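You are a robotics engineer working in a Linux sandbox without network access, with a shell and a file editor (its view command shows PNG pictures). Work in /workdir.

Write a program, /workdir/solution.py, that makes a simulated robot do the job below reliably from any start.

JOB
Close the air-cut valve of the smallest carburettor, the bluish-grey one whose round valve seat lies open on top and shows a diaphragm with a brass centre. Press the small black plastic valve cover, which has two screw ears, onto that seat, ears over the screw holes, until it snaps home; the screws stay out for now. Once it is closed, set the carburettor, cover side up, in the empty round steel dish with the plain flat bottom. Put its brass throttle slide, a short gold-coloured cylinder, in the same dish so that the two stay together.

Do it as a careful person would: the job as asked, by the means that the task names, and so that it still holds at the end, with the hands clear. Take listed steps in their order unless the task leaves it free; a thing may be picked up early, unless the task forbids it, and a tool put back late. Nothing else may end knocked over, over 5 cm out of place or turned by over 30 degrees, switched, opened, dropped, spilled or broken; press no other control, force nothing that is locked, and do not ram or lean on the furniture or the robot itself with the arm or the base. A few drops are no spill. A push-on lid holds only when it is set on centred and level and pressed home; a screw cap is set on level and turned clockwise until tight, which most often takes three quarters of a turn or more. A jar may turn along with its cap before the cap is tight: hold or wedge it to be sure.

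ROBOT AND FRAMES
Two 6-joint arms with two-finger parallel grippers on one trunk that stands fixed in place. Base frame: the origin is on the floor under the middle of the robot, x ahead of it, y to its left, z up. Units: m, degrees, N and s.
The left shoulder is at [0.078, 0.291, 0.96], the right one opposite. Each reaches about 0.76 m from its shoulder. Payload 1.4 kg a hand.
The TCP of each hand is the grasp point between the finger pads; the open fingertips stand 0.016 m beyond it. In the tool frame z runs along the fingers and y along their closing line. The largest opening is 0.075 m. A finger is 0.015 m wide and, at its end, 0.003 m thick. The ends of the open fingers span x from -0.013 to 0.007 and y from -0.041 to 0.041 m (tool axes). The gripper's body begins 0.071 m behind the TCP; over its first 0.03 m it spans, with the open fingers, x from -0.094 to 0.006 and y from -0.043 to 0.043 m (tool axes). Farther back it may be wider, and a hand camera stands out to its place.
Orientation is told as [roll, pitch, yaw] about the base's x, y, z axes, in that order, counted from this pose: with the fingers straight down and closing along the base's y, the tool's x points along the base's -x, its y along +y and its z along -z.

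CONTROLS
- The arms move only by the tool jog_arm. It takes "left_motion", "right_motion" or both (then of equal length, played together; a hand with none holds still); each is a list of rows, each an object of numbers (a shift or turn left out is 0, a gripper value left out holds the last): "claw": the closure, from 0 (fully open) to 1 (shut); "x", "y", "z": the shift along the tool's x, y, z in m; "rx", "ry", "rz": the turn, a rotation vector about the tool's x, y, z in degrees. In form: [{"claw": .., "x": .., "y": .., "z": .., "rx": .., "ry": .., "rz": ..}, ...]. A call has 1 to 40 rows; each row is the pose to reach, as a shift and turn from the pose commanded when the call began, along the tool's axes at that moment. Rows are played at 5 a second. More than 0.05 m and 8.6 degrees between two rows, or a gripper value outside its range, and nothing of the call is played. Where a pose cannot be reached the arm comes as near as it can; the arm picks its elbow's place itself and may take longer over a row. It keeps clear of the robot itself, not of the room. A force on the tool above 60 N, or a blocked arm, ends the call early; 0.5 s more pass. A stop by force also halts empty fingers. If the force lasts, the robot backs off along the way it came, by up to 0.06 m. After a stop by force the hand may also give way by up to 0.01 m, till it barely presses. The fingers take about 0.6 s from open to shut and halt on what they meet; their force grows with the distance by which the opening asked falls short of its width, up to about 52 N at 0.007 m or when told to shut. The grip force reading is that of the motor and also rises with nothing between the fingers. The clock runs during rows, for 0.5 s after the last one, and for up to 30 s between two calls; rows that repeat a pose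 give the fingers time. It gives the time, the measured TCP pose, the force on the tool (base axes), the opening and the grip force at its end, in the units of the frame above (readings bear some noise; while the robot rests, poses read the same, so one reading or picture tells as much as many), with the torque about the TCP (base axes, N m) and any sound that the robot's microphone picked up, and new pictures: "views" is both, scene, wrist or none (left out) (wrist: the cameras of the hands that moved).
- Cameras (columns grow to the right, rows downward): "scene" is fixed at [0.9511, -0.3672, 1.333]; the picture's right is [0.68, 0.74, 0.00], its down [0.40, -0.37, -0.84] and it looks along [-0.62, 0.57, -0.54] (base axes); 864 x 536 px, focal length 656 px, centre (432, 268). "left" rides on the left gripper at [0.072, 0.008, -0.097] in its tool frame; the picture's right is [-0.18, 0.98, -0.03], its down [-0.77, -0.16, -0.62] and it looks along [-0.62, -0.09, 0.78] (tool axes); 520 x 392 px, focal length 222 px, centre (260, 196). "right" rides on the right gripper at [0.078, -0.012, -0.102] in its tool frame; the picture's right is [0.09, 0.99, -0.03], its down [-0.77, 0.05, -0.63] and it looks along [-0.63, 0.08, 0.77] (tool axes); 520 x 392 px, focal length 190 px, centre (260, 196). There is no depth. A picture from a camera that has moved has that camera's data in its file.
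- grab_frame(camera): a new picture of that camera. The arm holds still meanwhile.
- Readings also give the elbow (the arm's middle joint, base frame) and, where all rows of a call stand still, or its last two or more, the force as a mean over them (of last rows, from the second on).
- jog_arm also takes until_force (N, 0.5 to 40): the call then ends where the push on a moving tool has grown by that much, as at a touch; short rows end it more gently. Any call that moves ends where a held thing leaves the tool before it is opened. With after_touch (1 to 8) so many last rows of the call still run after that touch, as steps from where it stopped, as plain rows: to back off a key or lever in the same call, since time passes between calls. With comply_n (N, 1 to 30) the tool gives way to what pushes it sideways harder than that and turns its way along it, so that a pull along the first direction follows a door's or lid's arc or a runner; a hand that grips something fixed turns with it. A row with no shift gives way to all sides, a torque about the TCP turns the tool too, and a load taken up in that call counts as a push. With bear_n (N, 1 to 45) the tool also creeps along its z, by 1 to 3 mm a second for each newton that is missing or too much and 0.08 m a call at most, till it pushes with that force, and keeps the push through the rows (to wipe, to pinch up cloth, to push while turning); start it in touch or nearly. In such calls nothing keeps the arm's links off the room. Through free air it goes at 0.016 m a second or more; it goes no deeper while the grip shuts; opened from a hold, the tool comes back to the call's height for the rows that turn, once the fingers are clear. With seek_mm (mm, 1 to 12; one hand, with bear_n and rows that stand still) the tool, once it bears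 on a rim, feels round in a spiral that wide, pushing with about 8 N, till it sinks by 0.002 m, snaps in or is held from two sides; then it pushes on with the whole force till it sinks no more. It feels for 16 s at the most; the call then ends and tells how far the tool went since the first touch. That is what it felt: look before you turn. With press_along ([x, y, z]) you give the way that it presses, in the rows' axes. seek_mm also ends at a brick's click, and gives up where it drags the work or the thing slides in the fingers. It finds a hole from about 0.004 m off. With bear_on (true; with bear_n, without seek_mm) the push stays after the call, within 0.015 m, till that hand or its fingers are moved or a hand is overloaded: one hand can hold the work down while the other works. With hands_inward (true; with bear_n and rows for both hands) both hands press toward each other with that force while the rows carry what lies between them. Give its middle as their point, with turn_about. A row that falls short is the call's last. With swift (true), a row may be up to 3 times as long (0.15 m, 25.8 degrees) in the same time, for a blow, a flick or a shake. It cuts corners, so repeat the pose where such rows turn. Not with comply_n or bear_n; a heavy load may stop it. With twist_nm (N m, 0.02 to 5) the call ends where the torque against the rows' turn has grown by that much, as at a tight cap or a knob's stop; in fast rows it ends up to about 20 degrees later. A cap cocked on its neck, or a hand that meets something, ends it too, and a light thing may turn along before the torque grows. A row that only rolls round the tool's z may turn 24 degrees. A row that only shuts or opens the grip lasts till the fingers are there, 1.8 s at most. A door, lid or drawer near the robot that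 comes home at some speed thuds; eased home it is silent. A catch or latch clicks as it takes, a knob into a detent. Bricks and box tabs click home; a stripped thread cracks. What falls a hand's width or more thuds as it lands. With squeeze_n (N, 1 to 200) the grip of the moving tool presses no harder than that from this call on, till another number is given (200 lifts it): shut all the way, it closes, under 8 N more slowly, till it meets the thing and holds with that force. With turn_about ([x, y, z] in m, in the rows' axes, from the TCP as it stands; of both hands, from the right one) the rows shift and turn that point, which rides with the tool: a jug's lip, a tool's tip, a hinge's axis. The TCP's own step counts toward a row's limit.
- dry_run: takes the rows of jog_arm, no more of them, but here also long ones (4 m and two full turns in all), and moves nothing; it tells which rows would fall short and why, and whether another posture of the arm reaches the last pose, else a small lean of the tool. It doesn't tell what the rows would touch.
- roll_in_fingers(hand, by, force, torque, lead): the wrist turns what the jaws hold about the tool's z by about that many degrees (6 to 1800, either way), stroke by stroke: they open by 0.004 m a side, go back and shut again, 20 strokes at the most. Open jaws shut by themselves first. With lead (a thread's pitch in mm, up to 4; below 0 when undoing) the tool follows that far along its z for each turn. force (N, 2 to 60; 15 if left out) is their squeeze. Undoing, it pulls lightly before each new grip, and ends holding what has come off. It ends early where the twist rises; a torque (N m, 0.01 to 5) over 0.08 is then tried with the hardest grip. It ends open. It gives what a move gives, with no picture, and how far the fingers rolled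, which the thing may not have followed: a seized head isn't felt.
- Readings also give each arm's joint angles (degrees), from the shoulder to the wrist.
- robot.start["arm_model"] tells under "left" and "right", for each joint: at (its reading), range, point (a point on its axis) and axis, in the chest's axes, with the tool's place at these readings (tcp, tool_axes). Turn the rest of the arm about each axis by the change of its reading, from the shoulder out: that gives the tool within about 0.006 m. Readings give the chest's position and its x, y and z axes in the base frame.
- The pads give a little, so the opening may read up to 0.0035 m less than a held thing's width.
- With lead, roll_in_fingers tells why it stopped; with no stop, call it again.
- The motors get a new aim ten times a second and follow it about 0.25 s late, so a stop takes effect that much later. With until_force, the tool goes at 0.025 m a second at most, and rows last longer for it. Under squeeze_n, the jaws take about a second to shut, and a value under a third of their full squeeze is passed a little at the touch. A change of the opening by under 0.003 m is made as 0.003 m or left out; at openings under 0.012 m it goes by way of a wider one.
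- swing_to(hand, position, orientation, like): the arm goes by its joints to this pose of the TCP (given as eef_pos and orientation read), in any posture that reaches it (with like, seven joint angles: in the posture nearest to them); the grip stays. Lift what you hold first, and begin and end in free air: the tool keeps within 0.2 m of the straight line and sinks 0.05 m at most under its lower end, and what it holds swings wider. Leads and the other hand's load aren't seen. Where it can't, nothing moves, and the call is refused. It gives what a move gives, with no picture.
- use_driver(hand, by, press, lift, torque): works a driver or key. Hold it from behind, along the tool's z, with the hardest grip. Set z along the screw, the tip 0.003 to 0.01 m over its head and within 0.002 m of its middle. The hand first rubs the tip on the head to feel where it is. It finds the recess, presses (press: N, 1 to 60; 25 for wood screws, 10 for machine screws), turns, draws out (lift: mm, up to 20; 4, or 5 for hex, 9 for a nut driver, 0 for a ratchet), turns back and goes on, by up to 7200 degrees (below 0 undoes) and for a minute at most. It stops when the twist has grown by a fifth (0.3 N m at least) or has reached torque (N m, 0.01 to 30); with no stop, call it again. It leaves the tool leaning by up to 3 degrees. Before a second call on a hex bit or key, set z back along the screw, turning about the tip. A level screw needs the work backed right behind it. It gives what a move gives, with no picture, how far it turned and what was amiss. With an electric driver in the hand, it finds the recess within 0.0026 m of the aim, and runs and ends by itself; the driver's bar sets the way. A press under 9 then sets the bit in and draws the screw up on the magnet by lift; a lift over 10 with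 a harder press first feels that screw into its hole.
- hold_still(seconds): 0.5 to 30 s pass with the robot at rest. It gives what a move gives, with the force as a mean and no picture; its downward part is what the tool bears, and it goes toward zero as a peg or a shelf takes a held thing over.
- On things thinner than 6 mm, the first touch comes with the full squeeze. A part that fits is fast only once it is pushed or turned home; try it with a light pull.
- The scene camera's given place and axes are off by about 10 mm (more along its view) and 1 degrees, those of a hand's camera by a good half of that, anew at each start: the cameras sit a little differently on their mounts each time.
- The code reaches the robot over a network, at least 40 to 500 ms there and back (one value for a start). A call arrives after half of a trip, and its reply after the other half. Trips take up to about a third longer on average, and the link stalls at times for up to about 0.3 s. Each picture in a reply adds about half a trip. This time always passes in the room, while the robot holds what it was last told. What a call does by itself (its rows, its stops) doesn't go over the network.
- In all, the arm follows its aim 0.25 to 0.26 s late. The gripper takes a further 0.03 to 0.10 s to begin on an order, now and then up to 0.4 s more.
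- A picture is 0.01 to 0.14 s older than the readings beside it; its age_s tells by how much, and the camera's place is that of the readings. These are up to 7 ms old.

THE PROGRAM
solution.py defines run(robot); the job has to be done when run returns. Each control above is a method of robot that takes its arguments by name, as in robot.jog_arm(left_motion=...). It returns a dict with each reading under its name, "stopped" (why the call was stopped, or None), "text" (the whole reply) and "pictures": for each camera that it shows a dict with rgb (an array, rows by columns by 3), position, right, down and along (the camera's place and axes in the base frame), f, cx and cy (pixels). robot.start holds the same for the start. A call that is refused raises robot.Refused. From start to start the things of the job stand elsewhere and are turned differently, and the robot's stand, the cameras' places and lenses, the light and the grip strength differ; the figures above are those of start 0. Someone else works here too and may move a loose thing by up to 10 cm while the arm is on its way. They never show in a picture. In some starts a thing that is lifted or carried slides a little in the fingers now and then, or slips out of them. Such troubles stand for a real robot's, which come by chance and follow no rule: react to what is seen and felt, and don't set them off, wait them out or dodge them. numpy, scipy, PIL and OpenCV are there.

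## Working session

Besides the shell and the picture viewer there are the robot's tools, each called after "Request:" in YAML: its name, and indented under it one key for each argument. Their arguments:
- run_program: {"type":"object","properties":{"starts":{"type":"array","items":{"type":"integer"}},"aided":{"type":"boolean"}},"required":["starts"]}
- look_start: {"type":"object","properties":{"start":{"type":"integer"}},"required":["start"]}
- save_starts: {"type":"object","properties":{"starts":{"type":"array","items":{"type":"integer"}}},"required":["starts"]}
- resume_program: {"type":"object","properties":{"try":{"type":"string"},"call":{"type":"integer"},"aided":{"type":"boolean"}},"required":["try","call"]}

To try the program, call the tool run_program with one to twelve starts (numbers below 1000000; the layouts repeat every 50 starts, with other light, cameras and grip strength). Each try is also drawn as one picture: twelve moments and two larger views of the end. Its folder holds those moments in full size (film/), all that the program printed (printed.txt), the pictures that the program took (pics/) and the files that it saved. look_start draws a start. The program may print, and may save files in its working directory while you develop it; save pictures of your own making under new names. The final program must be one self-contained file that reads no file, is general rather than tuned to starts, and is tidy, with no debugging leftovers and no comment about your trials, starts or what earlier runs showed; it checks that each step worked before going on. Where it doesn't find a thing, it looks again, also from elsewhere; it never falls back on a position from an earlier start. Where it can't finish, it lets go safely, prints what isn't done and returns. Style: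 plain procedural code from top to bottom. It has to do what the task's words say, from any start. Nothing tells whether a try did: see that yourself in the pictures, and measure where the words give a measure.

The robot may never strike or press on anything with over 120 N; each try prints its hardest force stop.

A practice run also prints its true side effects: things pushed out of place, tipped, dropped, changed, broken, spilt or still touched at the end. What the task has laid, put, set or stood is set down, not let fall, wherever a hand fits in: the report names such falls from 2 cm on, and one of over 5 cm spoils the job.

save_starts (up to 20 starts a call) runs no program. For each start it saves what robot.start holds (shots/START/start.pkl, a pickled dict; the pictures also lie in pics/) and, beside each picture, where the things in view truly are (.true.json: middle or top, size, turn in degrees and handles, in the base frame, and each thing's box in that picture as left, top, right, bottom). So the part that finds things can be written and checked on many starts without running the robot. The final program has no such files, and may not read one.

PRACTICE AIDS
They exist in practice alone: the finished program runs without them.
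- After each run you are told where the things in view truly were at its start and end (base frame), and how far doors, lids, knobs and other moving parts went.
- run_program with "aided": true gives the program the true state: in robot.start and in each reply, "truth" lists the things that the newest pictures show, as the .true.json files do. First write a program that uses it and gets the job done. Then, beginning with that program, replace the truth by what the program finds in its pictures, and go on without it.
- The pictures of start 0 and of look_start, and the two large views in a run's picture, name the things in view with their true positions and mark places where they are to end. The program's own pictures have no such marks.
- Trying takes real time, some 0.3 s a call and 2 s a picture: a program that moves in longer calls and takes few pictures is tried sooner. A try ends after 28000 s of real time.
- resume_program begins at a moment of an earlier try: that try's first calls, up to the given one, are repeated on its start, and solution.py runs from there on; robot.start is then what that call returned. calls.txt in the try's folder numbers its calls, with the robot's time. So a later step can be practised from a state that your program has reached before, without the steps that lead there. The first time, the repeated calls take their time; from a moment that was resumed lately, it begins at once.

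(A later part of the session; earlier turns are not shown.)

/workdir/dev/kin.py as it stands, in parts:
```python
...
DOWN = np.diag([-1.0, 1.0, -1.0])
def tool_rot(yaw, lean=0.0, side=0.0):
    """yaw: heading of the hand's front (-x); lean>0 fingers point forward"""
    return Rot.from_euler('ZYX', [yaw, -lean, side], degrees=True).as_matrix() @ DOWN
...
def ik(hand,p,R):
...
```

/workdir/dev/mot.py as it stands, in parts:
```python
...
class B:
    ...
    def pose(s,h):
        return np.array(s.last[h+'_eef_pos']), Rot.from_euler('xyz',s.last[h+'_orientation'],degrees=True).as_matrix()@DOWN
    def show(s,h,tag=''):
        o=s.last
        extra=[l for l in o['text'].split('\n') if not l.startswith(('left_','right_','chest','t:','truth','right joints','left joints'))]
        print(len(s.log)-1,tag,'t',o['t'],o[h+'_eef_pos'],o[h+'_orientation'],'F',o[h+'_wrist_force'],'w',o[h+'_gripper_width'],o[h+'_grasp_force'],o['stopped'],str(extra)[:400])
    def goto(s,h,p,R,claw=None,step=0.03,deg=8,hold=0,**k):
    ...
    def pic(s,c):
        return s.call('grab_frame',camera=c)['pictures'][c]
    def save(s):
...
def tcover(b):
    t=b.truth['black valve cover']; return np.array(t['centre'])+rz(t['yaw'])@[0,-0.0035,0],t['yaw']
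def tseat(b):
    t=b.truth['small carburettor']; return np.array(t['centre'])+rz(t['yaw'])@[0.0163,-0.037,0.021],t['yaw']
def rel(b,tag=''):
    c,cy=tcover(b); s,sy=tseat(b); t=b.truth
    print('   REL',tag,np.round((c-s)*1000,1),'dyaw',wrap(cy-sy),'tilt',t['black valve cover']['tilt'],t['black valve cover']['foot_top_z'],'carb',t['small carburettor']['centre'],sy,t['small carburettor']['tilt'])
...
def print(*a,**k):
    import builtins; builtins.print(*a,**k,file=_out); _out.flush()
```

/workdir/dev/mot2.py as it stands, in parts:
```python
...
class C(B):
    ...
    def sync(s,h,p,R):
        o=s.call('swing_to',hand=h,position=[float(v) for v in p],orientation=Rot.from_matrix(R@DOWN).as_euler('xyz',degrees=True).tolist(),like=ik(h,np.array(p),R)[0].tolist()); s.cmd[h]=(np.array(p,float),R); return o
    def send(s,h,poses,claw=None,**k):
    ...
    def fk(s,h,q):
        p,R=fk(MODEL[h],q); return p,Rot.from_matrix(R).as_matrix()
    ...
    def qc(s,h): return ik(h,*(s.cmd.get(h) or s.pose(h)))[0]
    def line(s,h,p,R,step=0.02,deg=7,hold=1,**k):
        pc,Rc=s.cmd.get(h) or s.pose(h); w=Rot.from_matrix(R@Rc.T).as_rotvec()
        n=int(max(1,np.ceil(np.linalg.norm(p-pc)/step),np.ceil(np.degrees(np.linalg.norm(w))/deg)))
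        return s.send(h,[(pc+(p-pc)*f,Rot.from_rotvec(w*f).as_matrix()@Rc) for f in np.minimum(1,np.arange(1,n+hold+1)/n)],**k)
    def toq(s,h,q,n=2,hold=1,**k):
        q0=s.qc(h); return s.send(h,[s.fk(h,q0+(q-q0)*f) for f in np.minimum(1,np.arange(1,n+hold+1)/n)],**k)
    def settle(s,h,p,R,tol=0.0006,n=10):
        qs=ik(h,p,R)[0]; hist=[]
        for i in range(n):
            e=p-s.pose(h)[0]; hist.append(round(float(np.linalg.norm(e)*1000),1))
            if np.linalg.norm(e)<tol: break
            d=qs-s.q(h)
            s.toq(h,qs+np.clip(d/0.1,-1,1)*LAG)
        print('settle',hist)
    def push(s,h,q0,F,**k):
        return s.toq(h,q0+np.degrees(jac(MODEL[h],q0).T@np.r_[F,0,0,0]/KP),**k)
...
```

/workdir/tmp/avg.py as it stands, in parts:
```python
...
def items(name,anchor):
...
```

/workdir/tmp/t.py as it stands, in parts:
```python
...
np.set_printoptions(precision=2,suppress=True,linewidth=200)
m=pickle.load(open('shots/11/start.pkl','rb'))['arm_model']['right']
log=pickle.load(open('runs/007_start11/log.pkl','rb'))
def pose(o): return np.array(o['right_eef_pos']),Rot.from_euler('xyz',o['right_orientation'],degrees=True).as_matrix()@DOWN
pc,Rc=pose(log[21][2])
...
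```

```bash
cd /workdir && cut -c1-220 $(ls -d runs/* | tail -1)/out.txt | sed 's/ w 0.02[0-9 .]*None//'
```

```text
settle [9.8, 1.4, 1.0, 1.5, 0.5]
TRY (0, 0)
10 3 t 56.3 [0.3525, -0.0016, 0.8452] [-0.2, -0.3, -55.9] F [1.8, 0.3, 2.1] ['heard: snap']
   REL  [-0.1 -2.2  6. ] dyaw 0.0 tilt 1 [0.825, 0.835] carb [0.373, -0.03, 0.803] -170.0 1
   est [-0.90701572 -2.11033176  4.18784827]
11  t 59.7 [0.3525, -0.0014, 0.8546] [-0.8, -0.2, -55.9] F [2.6, 2.9, -0.7] ['heard: pop']
settle [4.5, 1.6, 0.7]
TRY (0, -2)
17 3 t 66.6 [0.3503, -0.0019, 0.8453] [0.0, -0.2, -55.1] F [1.6, -0.5, 4.3] ['heard: snap']
   REL  [ 0.4 -2.8  6. ] dyaw 0.0 tilt 1 [0.825, 0.834] carb [0.372, -0.03, 0.803] -169.0 0
   est [-0.84997671 -2.77048515  4.49674348]
18  t 70.0 [0.3498, -0.0025, 0.8552] [-0.8, 0.0, -55.2] F [3.7, 1.6, -1.1] ['heard: pop']
settle [6.0, 0.3]
TRY (-2, 0)
23 3 t 75.4 [0.3485, -0.001, 0.8455] [0.0, -0.3, -54.0] F [-2.2, -1.6, 2.4] ['heard: snap']
   REL  [ 0.9 -2.4  6. ] dyaw 0.0 tilt 0 [0.825, 0.834] carb [0.37, -0.029, 0.803] -168.0 0
   est [-1.97982182 -1.4328417   4.89126983]
24  t 78.8 [0.3461, -0.0024, 0.8522] [-1.1, -0.3, -54.0] F [-1.5, -0.9, -2.1] ['heard: pop']
settle [4.3, 1.7, 1.7, 2.1, 1.7, 2.2, 1.3, 0.4]
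TRY (2, 0)
36 6 t 94.5 [0.3481, -0.0014, 0.845] [-0.1, -0.3, -53.0] F [-2.7, -1.8, 5.6] ['heard: snap']
   REL  [ 1.3 -2.8  6. ] dyaw 2.0 tilt 0 [0.825, 0.834] carb [0.369, -0.029, 0.803] -169.0 0
   est [ 1.36935617 -1.65845981  4.49533703]
37  t 97.9 [0.3463, -0.0023, 0.8523] [-1.0, -0.1, -53.0] F [-0.1, 0.5, -2.3] ['heard: pop']
settle [6.5, 1.9, 3.5, 1.9, 1.9, 1.5, 1.7, 1.3, 1.5, 1.3]
TRY (0, 2)
51 3 t 115.9 [0.3469, 0.0012, 0.8458] [-0.1, -0.3, -53.9] F [2.3, 2.2, 4.3] ['heard: snap']
   REL  [ 0.3 -2.8  6. ] dyaw 2.0 tilt 0 [0.825, 0.834] carb [0.368, -0.027, 0.803] -169.0 0
   est [-0.27710934 -0.59412151  5.33559363]
52  t 119.3 [0.3452, 0.001, 0.8531] [-1.1, -0.3, -53.9] F [0.1, -0.2, -2.3] ['heard: pop']
settle [3.4, 0.3]
TRY (0, -4)
60 15 t 130.1 [0.3448, -0.0022, 0.8435] [-0.3, -0.5, -54.0] F [1.9, 1.9, 15.7] []
   REL  [-1.7 -4.8  6. ] dyaw 2.0 tilt 0 [0.825, 0.834] carb [0.368, -0.027, 0.803] -169.0 0
   est [-1.30400568 -6.21120209  2.92016822]
61  t 133.5 [0.3426, -0.0031, 0.8514] [-1.3, -0.3, -54.1] F [1.0, 0.1, -2.9] []
settle [7.5, 1.0, 2.6, 1.7, 1.1, 1.3, 1.2, 0.8]
TRY (2, -2)
72 3 t 147.3 [0.3479, 0.0002, 0.8457] [-0.2, -0.2, -54.0] F [0.9, -0.2, 3.5] ['heard: snap']
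   REL  [ 0.3 -2.8  6. ] dyaw 2.0 tilt 0 [0.825, 0.834] carb [0.368, -0.027, 0.803] -169.0 0
   est [ 1.77378877 -3.66259696  5.15975402]
73  t 150.7 [0.3455, -0.0004, 0.853] [-1.0, -0.2, -53.9] F [0.1, 0.5, -1.6] ['heard: pop']
settle [4.0, 0.7]
TRY (-2, -2)
81 15 t 161.5 [0.3422, -0.0021, 0.8435] [-0.3, -0.5, -54.1] F [-0.6, -0.8, 14.3] []
   REL  [-2.7 -3.8  6. ] dyaw 2.0 tilt 0 [0.825, 0.834] carb [0.367, -0.028, 0.803] -169.0 0
   est [-2.88286602 -5.09738435  2.88874221]
82  t 165.0 [0.3414, -0.0035, 0.8537] [-1.2, -0.3, -54.2] F [-0.4, 0.1, -2.4] []
settle [7.4, 0.7]
TRY (0, -1)
87 3 t 170.4 [0.3449, 0.0, 0.8458] [0.0, -0.3, -53.8] F [-1.3, -1.2, 3.9] ['heard: snap']
   REL  [ 0.8 -2.4  6. ] dyaw 2.0 tilt 0 [0.825, 0.834] carb [0.366, -0.028, 0.803] -168.0 0
   est [-0.24821748 -2.81680627  5.18878319]
88  t 173.8 [0.3427, -0.002, 0.8532] [-1.2, -0.1, -53.9] F [1.4, 0.7, -1.1] ['heard: pop']
settle [3.5, 0.8, 3.3, 3.7, 0.9, 1.2, 1.6, 0.8]
TRY (0, -3)
102 15 t 192.8 [0.3422, -0.0026, 0.8436] [-0.4, -0.5, -52.8] F [0.6, 0.4, 14.9] []
   REL  [-1.3 -4.4  6. ] dyaw 3.0 tilt 0 [0.825, 0.834] carb [0.366, -0.028, 0.803] -168.0 0
   est [-1.57302097 -5.13296001  2.91620621]
103  t 196.2 [0.341, -0.0026, 0.8555] [-0.8, -0.2, -52.9] F [1.8, 0.4, -1.3] []
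settle [6.0, 2.0, 2.7, 2.5, 1.0, 0.8]
TRY (0, -5)
115 15 t 212.5 [0.342, -0.0058, 0.8435] [-0.7, -0.5, -53.0] F [-1.3, -0.2, 13.5] []
   REL  [-2.3 -6.4  6. ] dyaw 3.0 tilt 1 [0.825, 0.834] carb [0.366, -0.028, 0.803] -168.0 0
   est [-1.86671351 -8.40717066  2.73969954]
116  t 215.9 [0.3407, -0.0053, 0.8528] [-1.2, -0.3, -52.9] F [-1.0, 0.1, -2.8] []
settle [8.7, 1.5, 0.8, 0.8]
TRY (3, -2)
126 15 t 229.4 [0.3458, -0.0018, 0.8437] [-0.3, -0.4, -53.0] F [-0.5, -0.9, 13.0] []
   REL  [-0.4 -3.2  6. ] dyaw 5.0 tilt 0 [0.825, 0.834] carb [0.367, -0.028, 0.803] -170.0 0
   est [ 2.01339845 -4.35267228  2.94130228]
127  t 232.9 [0.344, -0.002, 0.8527] [-1.1, -0.1, -53.1] F [-0.3, 0.2, -2.0] []
settle [4.2, 0.6]
TRY (-3, -2)
135 15 t 243.7 [0.3419, -0.0019, 0.8437] [-0.5, -0.5, -54.8] F [2.1, 1.0, 14.3] []
   REL  [-3.3 -4.2  6. ] dyaw 3.0 tilt 0 [0.825, 0.834] carb [0.367, -0.028, 0.803] -170.0 0
   est [-4.02389084 -5.25575897  2.93934865]
136  t 247.1 [0.3404, -0.0024, 0.8522] [-1.1, -0.3, -54.9] F [-0.4, 0.1, -1.9] []
```

```bash
cd /workdir && sed -i 's/0.0163,-0.037,0.021/0.0164,-0.0344,0.021/' dev/mot.py && cat > dev/e7.py <<'E'
def exp(b):
    h='right'
    b.pic(h); p,R=b.pose(h); R=tool_rot(-56)
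    b.sync(h,p+[0,0,0.02],R); offs=[]
    for d in [(5,0,0),(-5,0,0),(9,0,0),(-9,0,0),(14,0,0),(-14,0,0),(22,0,0),(40,0,0),(0,4,0),(0,0,4),(0,-7,0),(0,0,-7),(0,10,0),(0,0,10),(0,15,0)]:
        b.pic(h); s,sy=tseat(b); p,Rm=b.pose(h); offs.append(Rm.T@(tcover(b)[0]-p)); R=tool_rot(sy+114.5+d[0],d[1],d[2])
        t=s-R@np.mean(offs,0)
        b.line(h,t+[0,0,0.018],R)
        b.settle(h,t+[0,0,0.0105+0.0003*abs(d[1]+d[2])],R,0.0008)
        q0=ik(h,t+[0,0,0.006],R)[0]
        print('TRY',d)
        for f in (1,3,6,10,15):
            o=b.push(h,q0,[0,0,-f],hold=3)
            if 'snap' in o['text']: break
        b.pic(h); b.show(h,f); rel(b)
        b.toq(h,ik(h,t+[0,0,0.02],R)[0],n=8,hold=3,views='wrist'); rel(b)
E
cat dev/kin.py dev/mot.py dev/mot2.py dev/e7.py > solution.py
```

```text
(no output)
```

Request:
resume_program:
  try: "008_start11"
  call: 35
  aided: true

```text
start 11: the program ran to its end; ended at 341 s after 194 calls; force stops 0; side effects: the hand isn't clear of work carb; picture: runs/011_start11/film.png
truly, at the start (base frame, m): small carburettor middle [0.374, -0.031, 0.803], turned -171.0 degrees; steel parts dish middle [0.484, 0.142, 0.8], turned -99.0 degrees; brass throttle slide middle [0.3, 0.119, 0.788], turned 119.0 degrees; valve diaphragm middle [0.353, -0.002, 0.824]; black valve cover middle [0.424, -0.14, 0.783], turned -110.0 degrees; wire brush middle [0.586, 0.419, 0.799], turned -83.0 degrees
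truly, at the end (base frame, m): small carburettor middle [0.412, -0.052, 0.803], turned 162.0 degrees; steel parts dish middle [0.484, 0.142, 0.8], turned -99.0 degrees; brass throttle slide middle [0.3, 0.119, 0.788], turned 119.0 degrees; black valve cover middle [0.406, -0.018, 0.83], turned 164.0 degrees; paper offcut middle [0.709, -0.021, 0.798], its own corners [[0.674, 0.029, 0.791], [0.696, -0.069, 0.779], [0.723, -0.058, 0.795], [0.742, 0.02, 0.823]], 100% lying open; wire brush middle [0.586, 0.419, 0.799], turned -83.0 degrees; clutch pulley middle [0.769, 0.024, 0.8], turned -94.0 degrees; small cleaning brush middle [0.643, 0.443, 0.787], turned -79.0 degrees; white wrapping paper middle [0.774, 0.107, 0.798], its own corners [[0.711, 0.179, 0.779], [0.681, 0.054, 0.787], [0.817, 0.022, 0.818], [0.855, 0.178, 0.783]], 100% lying open
```

```bash
cd /workdir && cut -c1-220 $(ls -d runs/* | tail -1)/out.txt | sed 's/ w 0.02[0-9 .]*None//; s/ t [0-9].* F / F /; s/\[0.8[0-9]*, 0.8[0-9]*\]//' | grep -v settle
```

```text
TRY (5, 0, 0)
16 15 F [-0.7, 0.0, 14.7] []
   REL  [-0.3 -0.   5. ] dyaw 6.0 tilt 1  carb [0.373, -0.031, 0.803] -171.0 1
   REL  [-1.8 -1.6 11. ] dyaw 5.0 tilt 1  carb [0.373, -0.031, 0.803] -170.0 0
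TRY (-5, 0, 0)
30 15 F [-1.4, -1.7, 14.2] []
   REL  [-0.2 -0.5  5. ] dyaw -4.0 tilt 1  carb [0.373, -0.032, 0.803] -170.0 1
   REL  [-0.7 -0.2 13. ] dyaw -5.0 tilt 1  carb [0.373, -0.032, 0.803] -169.0 0
TRY (9, 0, 0)
40 15 F [-1.3, -2.0, 13.2] []
   REL  [-0.6 -0.4  5. ] dyaw 10.0 tilt 0  carb [0.373, -0.032, 0.803] -169.0 0
   REL  [-1.1 -2.  12. ] dyaw 9.0 tilt 1  carb [0.372, -0.032, 0.803] -168.0 0
TRY (-9, 0, 0)
59 15 F [0.1, 0.7, 13.5] []
   REL  [-0.1 -0.7  5. ] dyaw -8.0 tilt 1  carb [0.372, -0.032, 0.803] -168.0 1
   REL  [-0.5 -1.3 13. ] dyaw -9.0 tilt 1  carb [0.371, -0.032, 0.803] -167.0 0
TRY (14, 0, 0)
69 15 F [1.4, 1.9, 14.9] []
   REL  [ 0.  -0.8  5. ] dyaw 16.0 tilt 0  carb [0.371, -0.033, 0.803] -167.0 0
   REL  [-1.4 -2.3 11. ] dyaw 14.0 tilt 1  carb [0.371, -0.033, 0.803] -166.0 0
TRY (-14, 0, 0)
81 15 F [-0.8, -1.3, 14.9] []
   REL  [-0.4 -0.5  5. ] dyaw -13.0 tilt 1  carb [0.371, -0.033, 0.803] -165.0 1
   REL  [-2.4 -2.5 12. ] dyaw -13.0 tilt 1  carb [0.371, -0.033, 0.803] -165.0 0
TRY (22, 0, 0)
96 15 F [2.1, 1.4, 14.4] []
   REL  [ 1.5 -2.3  6. ] dyaw 24.0 tilt 0  carb [0.371, -0.033, 0.803] -165.0 0
   REL  [-1.5 -4.3 13. ] dyaw 24.0 tilt 1  carb [0.371, -0.033, 0.803] -165.0 0
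TRY (40, 0, 0)
108 15 F [-1.8, -1.5, 13.7] []
   REL  [ 1.8 -2.1  6. ] dyaw 42.0 tilt 0  carb [0.371, -0.033, 0.803] -165.0 0
   REL  [-1.2 -4.1 13. ] dyaw 42.0 tilt 1  carb [0.371, -0.033, 0.803] -165.0 0
TRY (0, 4, 0)
118 6 F [2.1, 1.8, 5.7] ['heard: snap']
   REL  [-1.3  1.3  5. ] dyaw 3.0 tilt 3  carb [0.371, -0.034, 0.804] -165.0 2
   REL  [-0.3 -0.6 13. ] dyaw 2.0 tilt 3  carb [0.369, -0.034, 0.803] -165.0 0
TRY (0, 0, 4)
126 3 F [-1.2, -0.8, 2.1] ['heard: snap']
   REL  [-0.8 -1.2  6. ] dyaw 1.0 tilt 4  carb [0.369, -0.034, 0.803] -164.0 0
   REL  [ 1.2 -0.2 13. ] dyaw 2.0 tilt 3  carb [0.366, -0.036, 0.803] -164.0 0
TRY (0, -7, 0)
138 15 F [-0.4, 1.2, 15.4] []
   REL  [ 0.1 -0.2  7. ] dyaw 3.0 tilt 6  carb [0.366, -0.036, 0.803] -164.0 0
   REL  [ 0.1 -1.3 12. ] dyaw 1.0 tilt 6  carb [0.365, -0.036, 0.803] -162.0 0
TRY (0, 0, -7)
149 15 F [1.0, 0.5, 14.7] []
   REL  [ 0.5 -0.8  6. ] dyaw 4.0 tilt 4  carb [0.366, -0.036, 0.803] -163.0 0
   REL  [-1.5 -1.8 13. ] dyaw 4.0 tilt 5  carb [0.366, -0.036, 0.803] -163.0 0
TRY (0, 10, 0)
163 15 F [-0.8, 1.8, 14.5] []
   REL  [-3.5  0.2  2. ] dyaw 4.0 tilt 9  carb [0.361, -0.036, 0.806] -163.0 12
   REL  [0.1 0.6 8. ] dyaw -2.0 tilt 2  carb [0.364, -0.036, 0.803] -160.0 0
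TRY (0, 0, 10)
174 15 F [-2.6, -0.4, 15.4] w 0.0148 50.6 None ['heard: snap']
   REL  [ -5.3   5.8 -33. ] dyaw 5.0 tilt 75 [0.781, 0.824] carb [0.366, -0.049, 0.814] -155.0 75
   REL  [0.5 0.3 6. ] dyaw 2.0 tilt 0  carb [0.41, -0.049, 0.803] 158.0 0
TRY (0, 15, 0)
193 15 F [0.0, -0.4, 5.0] w 0.0 29.2 None []
   REL  [-0.1 -0.4  6. ] dyaw 2.0 tilt 0  carb [0.412, -0.052, 0.803] 162.0 0
   REL  [-0.1 -0.4  6. ] dyaw 2.0 tilt 0  carb [0.412, -0.052, 0.803] 162.0 0
```

```bash
cd /workdir && cat >> dev/kin.py <<'E'
LO=np.array([-148,-88,-9,2,-88,2,-118]);HI=np.array([173,118,9,175,88,178,118])
def feasible(h,p,R,margin=4,dmax=0.51):
    q,d=ik(h,np.array(p),R); return d<dmax and (q>=LO+margin).all() and (q<=HI-margin).all()
E
cat > dev/e8.py <<'E'
def exp(b):
    rng=np.random.default_rng(int(b.r.start['left_eef_pos'][1]*1e4)%1000)
    z0=b.truth['small carburettor']['foot_top_z'][0]
    park={h:(np.array([0.27,0.45*s,1.02]),tool_rot(30*s)) for h,s in (('left',1),('right',-1))}
    for h in park: b.sync(h,*park[h])
    for h,jobs in (('right',[('small carburettor',10),('black valve cover',6)]),('left',[('small carburettor',6),('steel parts dish',4),('brass throttle slide',5)])):
        sy=0.3 if h=='left' else -0.3
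        for name,n in jobs:
            if name not in b.truth: continue
            for i in range(n):
                c=np.array(b.truth[name]['centre']); az=np.degrees(np.arctan2(c[1]-sy,c[0]-0.06))
                low=0.065 if name[0]=='s' else 0.03
                for k in range(3000):
                    lean=rng.uniform(-15,15+k/20) if k<800 else rng.uniform(20,50)
                    R=tool_rot(az+rng.uniform(-110,110),lean)
                    tip=np.array([c[0],c[1],z0])+[rng.normal()*(0.01+k*2e-5),rng.normal()*(0.01+k*2e-5),low+0.1*rng.random()**2]
                    near=[t for nm,t in b.truth.items() if nm in('small carburettor','steel parts dish') and np.hypot(*(tip-t['centre'])[:2])<0.13]
                    p=tip-0.016*R[:,2]; cam=p+R@[0.075,0,-0.1]
                    if near and tip[2]<z0+0.065: continue
                    if feasible(h,p,R) and feasible(h,p+[0,0,0.04],R) and cam[2]>z0+0.09 and min(cam[0],p[0])>0.22: break
                else: continue
                try:
                    b.toq(h,ik(h,p+[0,0,0.04],R)[0],n=min(39,int(np.abs(ik(h,p+[0,0,0.04],R)[0]-b.qc(h)).sum()/7)+2),claw=float(rng.choice([0,0.2,0.45,0.68,0.68,1])))
                    b.line(h,p,R,hold=3); b.show(h,name); b.pic(h)
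                    b.line(h,p+[0,0,0.04],R)
                except b.r.Refused as e: print(e)
        b.sync(h,*park[h])
    b.pic('scene')
E
cat dev/kin.py dev/mot.py dev/mot2.py dev/e8.py > solution.py
```

```text
(no output)
```

Request:
run_program:
  starts: [0,1,2,5,7,14,21,26]
  aided: true

```text
start 0: the program ran to its end; ended at 215 s after 129 calls; force stops 0; side effects: none; picture: runs/012_start0/film.png
truly, at the start (base frame, m): small carburettor middle [0.659, 0.021, 0.806], turned 163.0 degrees; steel parts dish middle [0.616, 0.284, 0.803], turned 144.0 degrees; brass throttle slide middle [0.542, 0.017, 0.791], turned 140.0 degrees; valve diaphragm middle [0.654, 0.056, 0.827]
truly, at the end (base frame, m): small carburettor middle [0.659, 0.021, 0.806], turned 163.0 degrees; steel parts dish middle [0.616, 0.284, 0.803], turned 144.0 degrees; brass throttle slide middle [0.542, 0.017, 0.791], turned 140.0 degrees

start 1: the program ran to its end; ended at 251 s after 129 calls; force stops 0; side effects: none; picture: runs/012_start1/film.png
truly, at the start (base frame, m): small carburettor middle [0.46, -0.048, 0.794], turned -80.0 degrees; steel parts dish middle [0.531, 0.16, 0.792], turned 27.0 degrees; brass throttle slide middle [0.281, 0.195, 0.779], turned -3.0 degrees; valve diaphragm middle [0.432, -0.069, 0.815]; black valve cover middle [0.476, -0.134, 0.775], turned -86.0 degrees
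truly, at the end (base frame, m): small carburettor middle [0.46, -0.048, 0.794], turned -80.0 degrees; steel parts dish middle [0.584, 0.145, 0.792], turned 27.0 degrees; brass throttle slide middle [0.281, 0.195, 0.779], turned -3.0 degrees; wire brush middle [0.565, 0.482, 0.791], turned -97.0 degrees

start 2: the program ran to its end; ended at 254 s after 129 calls; force stops 0; side effects: none; picture: runs/012_start2/film.png
truly, at the start (base frame, m): small carburettor middle [0.416, -0.3, 0.803], turned -21.0 degrees; steel parts dish middle [0.489, -0.051, 0.801], turned 5.0 degrees; brass throttle slide middle [0.327, -0.136, 0.788], turned 8.0 degrees; valve diaphragm middle [0.419, -0.336, 0.824]; black valve cover middle [0.231, -0.418, 0.784], turned -141.0 degrees; paper offcut middle [0.522, -0.494, 0.798], its own corners [[0.526, -0.433, 0.791], [0.482, -0.524, 0.78], [0.51, -0.532, 0.796], [0.573, -0.483, 0.824]], 100% lying open; clutch pulley middle [0.599, -0.494, 0.801], turned -131.0 degrees
truly, at the end (base frame, m): small carburettor middle [0.416, -0.3, 0.803], turned -21.0 degrees; steel parts dish middle [0.489, -0.051, 0.801], turned 5.0 degrees; brass throttle slide middle [0.327, -0.136, 0.788], turned 8.0 degrees; black valve cover middle [0.231, -0.418, 0.784], turned -141.0 degrees; valve diaphragm middle [0.419, -0.336, 0.824]; paper offcut middle [0.522, -0.494, 0.798], its own corners [[0.526, -0.433, 0.791], [0.482, -0.524, 0.78], [0.51, -0.532, 0.796], [0.573, -0.483, 0.824]], 100% lying open; clutch pulley middle [0.599, -0.494, 0.801], turned -131.0 degrees; flat paper towel middle [0.262, -0.814, 0.78], its own corners [[0.267, -0.691, 0.78], [0.126, -0.812, 0.78], [0.264, -0.918, 0.789], [0.391, -0.83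, 0.78]], 100% lying open; white wrapping paper middle [0.655, -0.431, 0.799], its own corners [[0.645, -0.336, 0.78], [0.548, -0.42, 0.788], [0.64, -0.525, 0.818], [0.762, -0.421, 0.783]], 100% lying open; long paper towel middle [0.192, -0.821, 0.781], its own corners [[0.17, -0.703, 0.78], [0.096, -0.769, 0.78], [0.242, -0.908, 0.782], [0.251, -0.789, 0.782]], 100% lying open

start 5: the program ran to its end; ended at 208 s after 129 calls; force stops 0; side effects: none; picture: runs/012_start5/film.png
truly, at the start (base frame, m): small carburettor middle [0.549, -0.104, 0.809], turned -2.0 degrees; steel parts dish middle [0.58, 0.168, 0.806], turned 29.0 degrees; brass throttle slide middle [0.659, 0.005, 0.794], turned 61.0 degrees; valve diaphragm middle [0.564, -0.136, 0.83]
truly, at the end (base frame, m): small carburettor middle [0.549, -0.104, 0.809], turned -2.0 degrees; steel parts dish middle [0.629, 0.204, 0.806], turned 29.0 degrees; brass throttle slide middle [0.659, 0.005, 0.794], turned 61.0 degrees

start 7: the program ran to its end; ended at 230 s after 129 calls; force stops 0; side effects: none; picture: runs/012_start7/film.png
truly, at the start (base frame, m): small carburettor middle [0.615, 0.028, 0.807], turned -170.0 degrees; steel parts dish middle [0.733, 0.239, 0.805], turned -118.0 degrees; brass throttle slide middle [0.496, 0.185, 0.792], turned -11.0 degrees; valve diaphragm middle [0.594, 0.057, 0.828]
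truly, at the end (base frame, m): small carburettor middle [0.615, 0.028, 0.807], turned -170.0 degrees; steel parts dish middle [0.733, 0.239, 0.805], turned -118.0 degrees; brass throttle slide middle [0.496, 0.185, 0.792], turned -11.0 degrees

start 14: the program ran to its end; ended at 234 s after 129 calls; force stops 0; side effects: none; picture: runs/012_start14/film.png
truly, at the start (base frame, m): small carburettor middle [0.515, 0.02, 0.802], turned 151.0 degrees; steel parts dish middle [0.402, 0.228, 0.799], turned 5.0 degrees; brass throttle slide middle [0.254, -0.026, 0.787], turned 14.0 degrees; black valve cover middle [0.458, -0.171, 0.783], turned -98.0 degrees; valve diaphragm middle [0.517, 0.056, 0.823]; wire brush middle [0.562, 0.449, 0.798], turned -92.0 degrees
truly, at the end (base frame, m): small carburettor middle [0.515, 0.02, 0.802], turned 151.0 degrees; steel parts dish middle [0.402, 0.228, 0.799], turned 5.0 degrees; brass throttle slide middle [0.254, -0.026, 0.787], turned 14.0 degrees; black valve cover middle [0.458, -0.171, 0.783], turned -98.0 degrees

start 21: the program ran to its end; ended at 252 s after 129 calls; force stops 0; side effects: none; picture: runs/012_start21/film.png
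truly, at the start (base frame, m): small carburettor middle [0.406, 0.014, 0.804], turned -140.0 degrees; steel parts dish middle [0.467, 0.177, 0.802], turned -75.0 degrees; brass throttle slide middle [0.321, 0.212, 0.789], turned -90.0 degrees; valve diaphragm middle [0.373, 0.027, 0.825]; black valve cover middle [0.367, -0.137, 0.785], turned -115.0 degrees; wire brush middle [0.514, 0.398, 0.801], turned -68.0 degrees; small float bowl middle [0.68, 0.375, 0.793], turned -1.0 degrees
truly, at the end (base frame, m): small carburettor middle [0.406, 0.014, 0.804], turned -140.0 degrees; steel parts dish middle [0.467, 0.177, 0.802], turned -75.0 degrees; brass throttle slide middle [0.321, 0.212, 0.789], turned -90.0 degrees; wire brush middle [0.514, 0.398, 0.801], turned -68.0 degrees; long paper towel middle [0.578, -0.488, 0.783], its own corners [[0.491, -0.404, 0.781], [0.47, -0.502, 0.781], [0.669, -0.529, 0.783], [0.607, -0.427, 0.784]], 100% lying open; creased paper towel middle [0.58, -0.552, 0.783], its own corners [[0.525, -0.491, 0.782], [0.54, -0.604, 0.782], [0.656, -0.609, 0.781], [0.653, -0.528, 0.782]], 100% lying open; black valve cover middle [0.367, -0.137, 0.785], turned -115.0 degrees; flat paper towel middle [0.631, -0.441, 0.781], its own corners [[0.563, -0.338, 0.781], [0.519, -0.519, 0.781], [0.693, -0.524, 0.79], [0.745, -0.378, 0.781]], 100% lying open

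start 26: the program ran to its end; ended at 241 s after 129 calls; force stops 0; side effects: none; picture: runs/012_start26/film.png
truly, at the start (base frame, m): small carburettor middle [0.43, -0.023, 0.8], turned 54.0 degrees; steel parts dish middle [0.471, 0.17, 0.797], turned 114.0 degrees; brass throttle slide middle [0.212, 0.089, 0.785], turned -93.0 degrees; black valve cover middle [0.378, -0.128, 0.781], turned -105.0 degrees; valve diaphragm middle [0.465, -0.029, 0.821]; wire brush middle [0.501, 0.429, 0.796], turned -88.0 degrees
truly, at the end (base frame, m): small carburettor middle [0.43, -0.023, 0.8], turned 54.0 degrees; steel parts dish middle [0.471, 0.17, 0.797], turned 114.0 degrees; brass throttle slide middle [0.212, 0.089, 0.785], turned -93.0 degrees; wire brush middle [0.501, 0.429, 0.796], turned -88.0 degrees; long paper towel middle [0.563, -0.472, 0.778], its own corners [[0.478, -0.386, 0.777], [0.454, -0.483, 0.777], [0.652, -0.516, 0.779], [0.593, -0.413, 0.779]], 100% lying open; creased paper towel middle [0.562, -0.536, 0.778], its own corners [[0.509, -0.474, 0.777], [0.52, -0.588, 0.777], [0.637, -0.596, 0.777], [0.636, -0.514, 0.777]], 100% lying open; black valve cover middle [0.378, -0.128, 0.781], turned -105.0 degrees; flat paper towel middle [0.617, -0.427, 0.777], its own corners [[0.552, -0.322, 0.777], [0.502, -0.502, 0.777], [0.676, -0.512, 0.785], [0.732, -0.368, 0.777]], 100% lying open; crumpled tissue middle [0.651, -0.433, 0.785]; carburettor top plate middle [0.637, -0.548, 0.782], turned -114.0 degrees
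```

```bash
cd /workdir && cat > dev/ba.py <<'E'
import sys; sys.path.insert(0,'/workdir/dev')
from kin import *
import pickle,cv2
from scipy.optimize import least_squares
import scipy.sparse as sp, scipy.sparse.linalg as spl
def views(run):
    log=pickle.load(open(f'/workdir/runs/{run}/log.pkl','rb')); last={}; truth={}; out=[]
    for n,k,o in log:
        last={**last,**o}
        for t in o.get('truth') or []: truth[t['name']]=t
        for c,p in o['pictures'].items():
            v=dict(p); v['cam']=c; v['truth']=dict(truth); v['R']=Rot.from_matrix(np.stack([p['right'],p['down'],p['along']],1)).as_matrix()
            if c!='scene':
                v['tp']=np.array(last[c+'_eef_pos']); v['tR']=Rot.from_euler('xyz',last[c+'_orientation'],degrees=True).as_matrix()@DOWN
                v['q']=np.array(last[c+'_joint angles']); v['w']=last[c+'_gripper_width']; v['F']=last[c+'_wrist_force']
            out.append(v)
    return out,log[0][2]['arm_model']
def proj(v,P,pos=None,R=None):
    Q=(P-(v['position'] if pos is None else pos))@(v['R'] if R is None else R)
    return np.stack([v['cx']+v['f']*Q[...,0]/np.maximum(Q[...,2],1e-3),v['cy']+v['f']*Q[...,1]/np.maximum(Q[...,2],1e-3)],-1)-0.5
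def main(run):
    V,model=views(run); z0=V[0]['truth']['small carburettor']['foot_top_z'][0]
    sift=cv2.SIFT_create(3000,contrastThreshold=0.02); F=[]
    c=np.array(V[0]['truth']['small carburettor']['centre'])
    res=0.001; X,Y=np.meshgrid(np.arange(c[0]-0.3,c[0]+0.25,res),np.arange(c[1]-0.35,c[1]+0.5,res)); P=np.stack([X,Y,X*0+z0],-1)
    for v in V:
        uv=proj(v,P).astype('f4'); rgb=cv2.remap(v['rgb'],uv,None,cv2.INTER_CUBIC).astype('f4')
        g=np.log(rgb.mean(2)+8); hp=cv2.GaussianBlur(g,(0,0),1)-cv2.GaussianBlur(g,(0,0),12)
        sm=cv2.GaussianBlur(rgb,(0,0),2); mask=((sm[...,0]-sm[...,2])/(sm[...,0]+10)>0.15)&(sm.max(2)>40)
        if v['cam']!='scene': mask&=np.linalg.norm(P-v['position'],axis=-1)<0.5
        for t in v['truth'].values(): mask&=np.hypot(X-t['centre'][0],Y-t['centre'][1])>min(0.1,max(t.get('size',[0.05]))*0.7)
        k,d=sift.detectAndCompute(np.clip(128+hp*500,0,255).astype('u1'),cv2.erode(mask.astype('u1'),np.ones((11,11))))
        xy=np.array([p.pt for p in k]).reshape(-1,2)*res+P[0,0,:2]-0.25*res
        F.append((xy,d,proj(v,np.c_[xy,np.full(len(xy),z0)])))
    M=[]
    for i in range(len(V)):
        for j in range(i):
            if len(F[i][0])<10 or len(F[j][0])<10: continue
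            mm=cv2.BFMatcher().knnMatch(F[i][1],F[j][1],k=2)
            ab=np.array([(a.queryIdx,a.trainIdx) for a,b in mm if a.distance<0.75*b.distance]).reshape(-1,2).astype(int)
            ab=ab[np.linalg.norm(F[i][0][ab[:,0]]-F[j][0][ab[:,1]],axis=1)<0.1]
            if len(ab)<12: continue
            H,inl=cv2.findHomography(F[i][0][ab[:,0]]*1000,F[j][0][ab[:,1]]*1000,cv2.RANSAC,1.5)
            ab=ab[inl[:,0]>0]
            if len(ab)<12: continue
            ab=ab[np.random.permutation(len(ab))[:80]]
            M.append((i,j,F[i][2][ab[:,0]],F[j][2][ab[:,1]]))
    I=np.concatenate([[m[0]]*len(m[2]) for m in M]);J=np.concatenate([[m[1]]*len(m[2]) for m in M])
    ray=lambda v,u:np.c_[(u+0.5-[v['cx'],v['cy']])/v['f'],np.ones(len(u))]@v['R'].T
    A=np.concatenate([ray(V[m[0]],m[2]) for m in M]);Bq=np.concatenate([ray(V[m[1]],m[3]) for m in M])
    pos=np.array([v['position'] for v in V])
    def hit(x,idx,r):
        o=pos[idx]+x[:,:3]; r=Rot.from_rotvec(x[:,3:]).apply(r); return o[:,:2]+r[:,:2]*((z0-o[:,2])/r[:,2])[:,None]
    def resid(xi,xj): return (hit(xi,I,A)-hit(xj,J,Bq))*1000*(pos[I,2]+pos[J,2]-2*z0)[:,None]/(pos[I,2]+xi[:,2]+pos[J,2]+xj[:,2]-2*z0)[:,None]
    x=np.zeros((len(V),6)); prior=np.tile([1/0.02]*3+[1/0.2]*3,len(V))**2
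    for it in range(15):
        r=resid(x[I],x[J]); w=1/np.sqrt(1+(r**2).sum(1)/(0.5+20*0.4**it)**2); rows=[];cols=[];val=[]
        for k in range(6):
            e=np.eye(6)[k]*1e-6
            for idx,d in ((I,resid(x[I]+e,x[J])-r),(J,resid(x[I],x[J]+e)-r)):
                rows.append(np.arange(2*len(I))); cols.append(np.repeat(idx*6+k,2)); val.append((d*w[:,None]).ravel()/1e-6)
        Jm=sp.csr_matrix((np.concatenate(val),(np.concatenate(rows),np.concatenate(cols))),shape=(2*len(I),x.size))
        x-=np.linalg.solve((Jm.T@Jm).toarray()+np.diag(prior),Jm.T@(r*w[:,None]).ravel()+prior*x.ravel()).reshape(-1,6)
    cnt=np.bincount(np.r_[I,J],minlength=len(V)); print(run,'med res',np.median(np.linalg.norm(r,axis=1)).round(2),cnt)
    for v,xx,n in zip(V,x,cnt): v['bp']=v['position']+xx[:3]; v['bR']=Rot.from_rotvec(xx[3:]).as_matrix()@v['R']; v['n']=n
    pickle.dump((V,model),open(f'/workdir/tmp/ba_{run}.pkl','wb'))
if __name__=='__main__':
    np.set_printoptions(linewidth=250)
    for r in sys.argv[1:]: main(r)
E
time python3 dev/ba.py 012_start{0,1,2,5,7,14,21,26}
```

```text
012_start0 med res 0.43 [1559    0  233 1580 1518 1611 1497 1541  828 1498 1491 1229 1198   97    0  598  346   85    0  808  848  335  817 1292  573 1239  957 1638 1575  473 1629  361 1753 1654 1665]
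012_start1 med res 0.34 [1901    0 1338 1518 1489 1070 1352 1555 1455 1412 1486 1453 1741 1275  401 1338 1447  213 1143  817 1312  717  251  527  774 1710  300  818 1041 1453 1060  737 1418 1539 1901]
012_start2 med res 0.33 [2067 1880  122 1784 1931 1607 2007 1397 1990 1975 1759 1634 1665   13    0    0    0   21   21 1651 1377 1597 1081  950 1164 1565 1346 1520 1837 1562 1070 1742 1974 1807 2128]
012_start5 med res 0.41 [1591   93  147 1452 1457 1186 1234 1167 1199 1528 1085 1080 1406  724  756  265  724  745  178  558 1122  777  658  702 1264 1347  583  120  585 1217 1416 1005 1245 1225 1717]
012_start7 med res 0.46 [1408    0   71 1205  208 1302 1160 1181 1155   12 1105 1172  992  538  577  704  534  529  717  420  811  638  661  177  471  757  280  128  561  982  988  676 1061 1209 1448]
012_start14 med res 0.33 [2230  724  888 1271 1061 1339 1193 1092 1283 1322 1138 1012 1111  410  651  673  605  202    0  936  830 1136 1046  957  665  967 1068  815 1359  401  238 1019  597  776 2303]
012_start21 med res 0.32 [2038 1339 1489 1079 1296  955 1388  835  787 1058  495 1127 1006  623  652  702  935  429  674  853  830 1057 1067 1828  970 1659 1249 1136  438 1192 1272 1103  395  845 2193]
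012_start26 med res 0.39 [1777 1247 1645 1022 1978  806  847 1573  789  525 2099 1070  769 1429   98  438 1094  365  707 1654 1125 1659  445 1452 1527 1149 1034 1476 1147  828 1223 1125 1376 1249 1829]
real	1m22.472s
user	1m55.503s
sys	0m5.232s
```

```bash
cd /workdir && cat > tmp/t.py <<'E'
import sys; sys.path.insert(0,'dev')
from ba import *
np.set_printoptions(precision=1,suppress=True,linewidth=200)
for s in (0,1,2,5,7,14,21,26):
    V,model=pickle.load(open(f'tmp/ba_012_start{s}.pkl','rb')); z0=V[0]['truth']['small carburettor']['foot_top_z'][0]
    print(s,'scene tilt err',Rot.from_matrix(V[0]['bR']@V[0]['R'].T).as_rotvec(degrees=True))
    for h in ('right','left'):
        W=[v for v in V if v['cam']==h and v['n']>500]
        E=np.array([Rot.from_matrix(v['bR']@v['R'].T).as_rotvec(degrees=True) for v in W])
        def res(x):
            out=[]
            G=Rot.from_rotvec([0,0,np.radians(x[14])]).as_matrix(); o=np.array([0.5,0,z0])
            for v in W:
                q=ik(h,v['tp'],v['tR'])[0]; p0,R0=fk(model[h],q)
                p,R=fk(model[h],q+np.insert(x[:6],2,0)); p=p-p0+v['tp']; R=R@np.linalg.inv(R0)@v['tR']
                cp=p+R@(v['tR'].T@(v['position']-v['tp'])+x[6:9]/1000); cR=R@Rot.from_rotvec(x[9:12],degrees=True).as_matrix()@v['tR'].T@v['R']
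                bp=G@(v['bp']-o)*(1+x[15]/100)+o+[x[12]/1000,x[13]/1000,x[16]/1000]
                out.append(np.r_[(bp-cp)*1000,Rot.from_matrix(G@v['bR']@cR.T).as_rotvec(degrees=True)*3])
            return np.r_[np.ravel(out),x/np.array([5]*6+[5]*3+[.5]*3+[50,50,10,20,1])]
        r=least_squares(res,np.zeros(17),loss='soft_l1',diff_step=None); R_=r.fun[:-17].reshape(-1,6)/[1,1,1,3,3,3]
        print('  ',h,len(W),'raw mean',E.mean(0),'sd',E.std(0),'| dq',r.x[:6],'eye',r.x[6:12],'| rms',np.sqrt((R_**2).mean(0)).round(2).tolist())
E
time python3 tmp/t.py
```

```text
0 scene tilt err [-0.4 -0.2  0.2]
   right 11 raw mean [ 1.7  1.5 -1.6] sd [0.3 0.2 0.3] | dq [-1.3 -0.2  0.9 -0.4 -2.   1. ] eye [-4.4  6.1  6.3 -0.2  0.4 -0.1] | rms [0.42, 0.89, 0.81, 0.08, 0.07, 0.1]
   left 12 raw mean [-0.2 -0.  -0.9] sd [0.3 0.1 0.2] | dq [-0.  -0.   0.5  0.1 -0.3  0.5] eye [ 12.6  -1.3 -18.1  -0.3  -0.6   0. ] | rms [0.48, 0.85, 0.9, 0.28, 0.13, 0.17]
1 scene tilt err [-0.5 -0.2  0.2]
   right 14 raw mean [ 0.7 -1.5  0.3] sd [0.6 0.5 0.2] | dq [ 0.1  0.4 -0.7 -1.4 -0.2 -0.1] eye [-0.2  3.9 -2.9  0.8 -0.1 -0.1] | rms [0.37, 0.35, 0.37, 0.09, 0.09, 0.14]
   left 14 raw mean [-1.1  1.9  0.2] sd [0.6 0.3 0.5] | dq [-0.5  0.1  0.2  0.6 -2.2 -0.4] eye [-9.  -0.   7.4 -0.1  0.1 -0. ] | rms [0.51, 0.81, 1.16, 0.28, 0.24, 0.18]
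2 scene tilt err [-0.1 -0.2 -0.5]
   right 11 raw mean [-0.2 -0.3  0.3] sd [0.2 0.2 0.1] | dq [ 0.  -0.3  0.2 -0.2  0.3 -0.6] eye [ 0.4 -1.6  7.6 -0.2 -0.1  0. ] | rms [0.27, 0.51, 0.33, 0.09, 0.1, 0.11]
   left 15 raw mean [-0.9  1.3  1. ] sd [0.3 0.6 0.7] | dq [-0.3  0.3 -0.2 -0.2 -0.9  1.9] eye [-3.9 -2.4  0.5  0.2 -0.1  0. ] | rms [0.65, 0.69, 0.57, 0.14, 0.15, 0.17]
5 scene tilt err [0.2 0.1 0.2]
   right 14 raw mean [-1.   2.9  1. ] sd [0.5 0.2 0.2] | dq [-0.1  0.6  0.1  2.3 -0.1 -0.7] eye [ 1.2  3.1 -0.6 -0.   0.2 -0.1] | rms [0.18, 0.99, 0.62, 0.13, 0.05, 0.17]
   left 14 raw mean [0.8 0.5 0. ] sd [0.6 0.2 0.1] | dq [-0.1 -0.   0.1 -0.1  0.7 -0.2] eye [-8.1 -2.7  8.2  0.4  0.9  0.1] | rms [0.35, 0.82, 1.17, 0.25, 0.08, 0.1]
7 scene tilt err [-1.4  0.7 -0. ]
   right 14 raw mean [-2.  -1.3  4.1] sd [0.6 0.4 0.2] | dq [-0.1 -0.   0.2  0.2 -0.9 -4.9] eye [ 1.5  2.2 -3.3 -0.2 -0.2 -0.1] | rms [0.51, 0.83, 0.76, 0.15, 0.07, 0.11]
   left 10 raw mean [-0.9  2.6 -0.5] sd [0.8 0.4 0.8] | dq [-0.9 -0.3  0.6  1.9 -2.1 -0.4] eye [ 0.6 -8.9  2.5  0.   0.5  0.1] | rms [0.4, 0.7, 0.96, 0.15, 0.18, 0.23]
14 scene tilt err [-0.2 -0.1 -2.4]
   right 14 raw mean [-4.3  3.3  0.2] sd [0.9 0.4 0.3] | dq [-0.5  2.7 -6.5  8.6  1.9 -2.5] eye [ 5.  -2.   7.5 -0.5  0.4  0. ] | rms [0.67, 0.71, 1.32, 0.16, 0.34, 0.21]
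   left 14 raw mean [-1.1 -2.6 -1.1] sd [1.  0.5 0.1] | dq [ 0.2  0.2 -0.5 -2.4 -0.1 -0.2] eye [ 14.7  -0.4 -10.9  -0.6  -0.5   0. ] | rms [0.54, 0.78, 0.79, 0.15, 0.18, 0.14]
21 scene tilt err [-1.1  0.6  1. ]
   right 15 raw mean [ 3.7 -1.9  3.5] sd [0.7 0.9 0.2] | dq [-0.   0.6 -0.8 -3.9 -2.3 -3.5] eye [-2.6  4.8 -0.8  0.5  0.8 -0.1] | rms [0.59, 0.56, 0.29, 0.1, 0.1, 0.16]
   left 14 raw mean [ 2.7  0.8 -1.7] sd [0.7 0.5 0.2] | dq [ 0.2  0.6 -0.5  1.9  1.8 -2.2] eye [-0.7  4.9  1.1 -0.2 -0.3 -0.1] | rms [0.58, 0.85, 0.96, 0.32, 0.19, 0.14]
26 scene tilt err [-0.1  0.2 -0.3]
   right 14 raw mean [1.2 1.9 1.8] sd [0.4 0.5 0.3] | dq [-0.3  0.4  0.3  0.1 -2.8 -2.6] eye [ 0.   0.9  3.1  0.7 -0.  -0. ] | rms [0.71, 0.65, 0.66, 0.11, 0.14, 0.17]
   left 15 raw mean [ 2.1  1.5 -0.8] sd [0.8 0.5 0.1] | dq [-0.2  0.2 -0.1  2.3  0.6 -0.9] eye [-4.8  3.3 -1.9  0.5  0.1 -0.1] | rms [0.4, 0.75, 0.89, 0.18, 0.17, 0.12]
real	0m12.463s
user	0m12.559s
sys	0m0.096s
```

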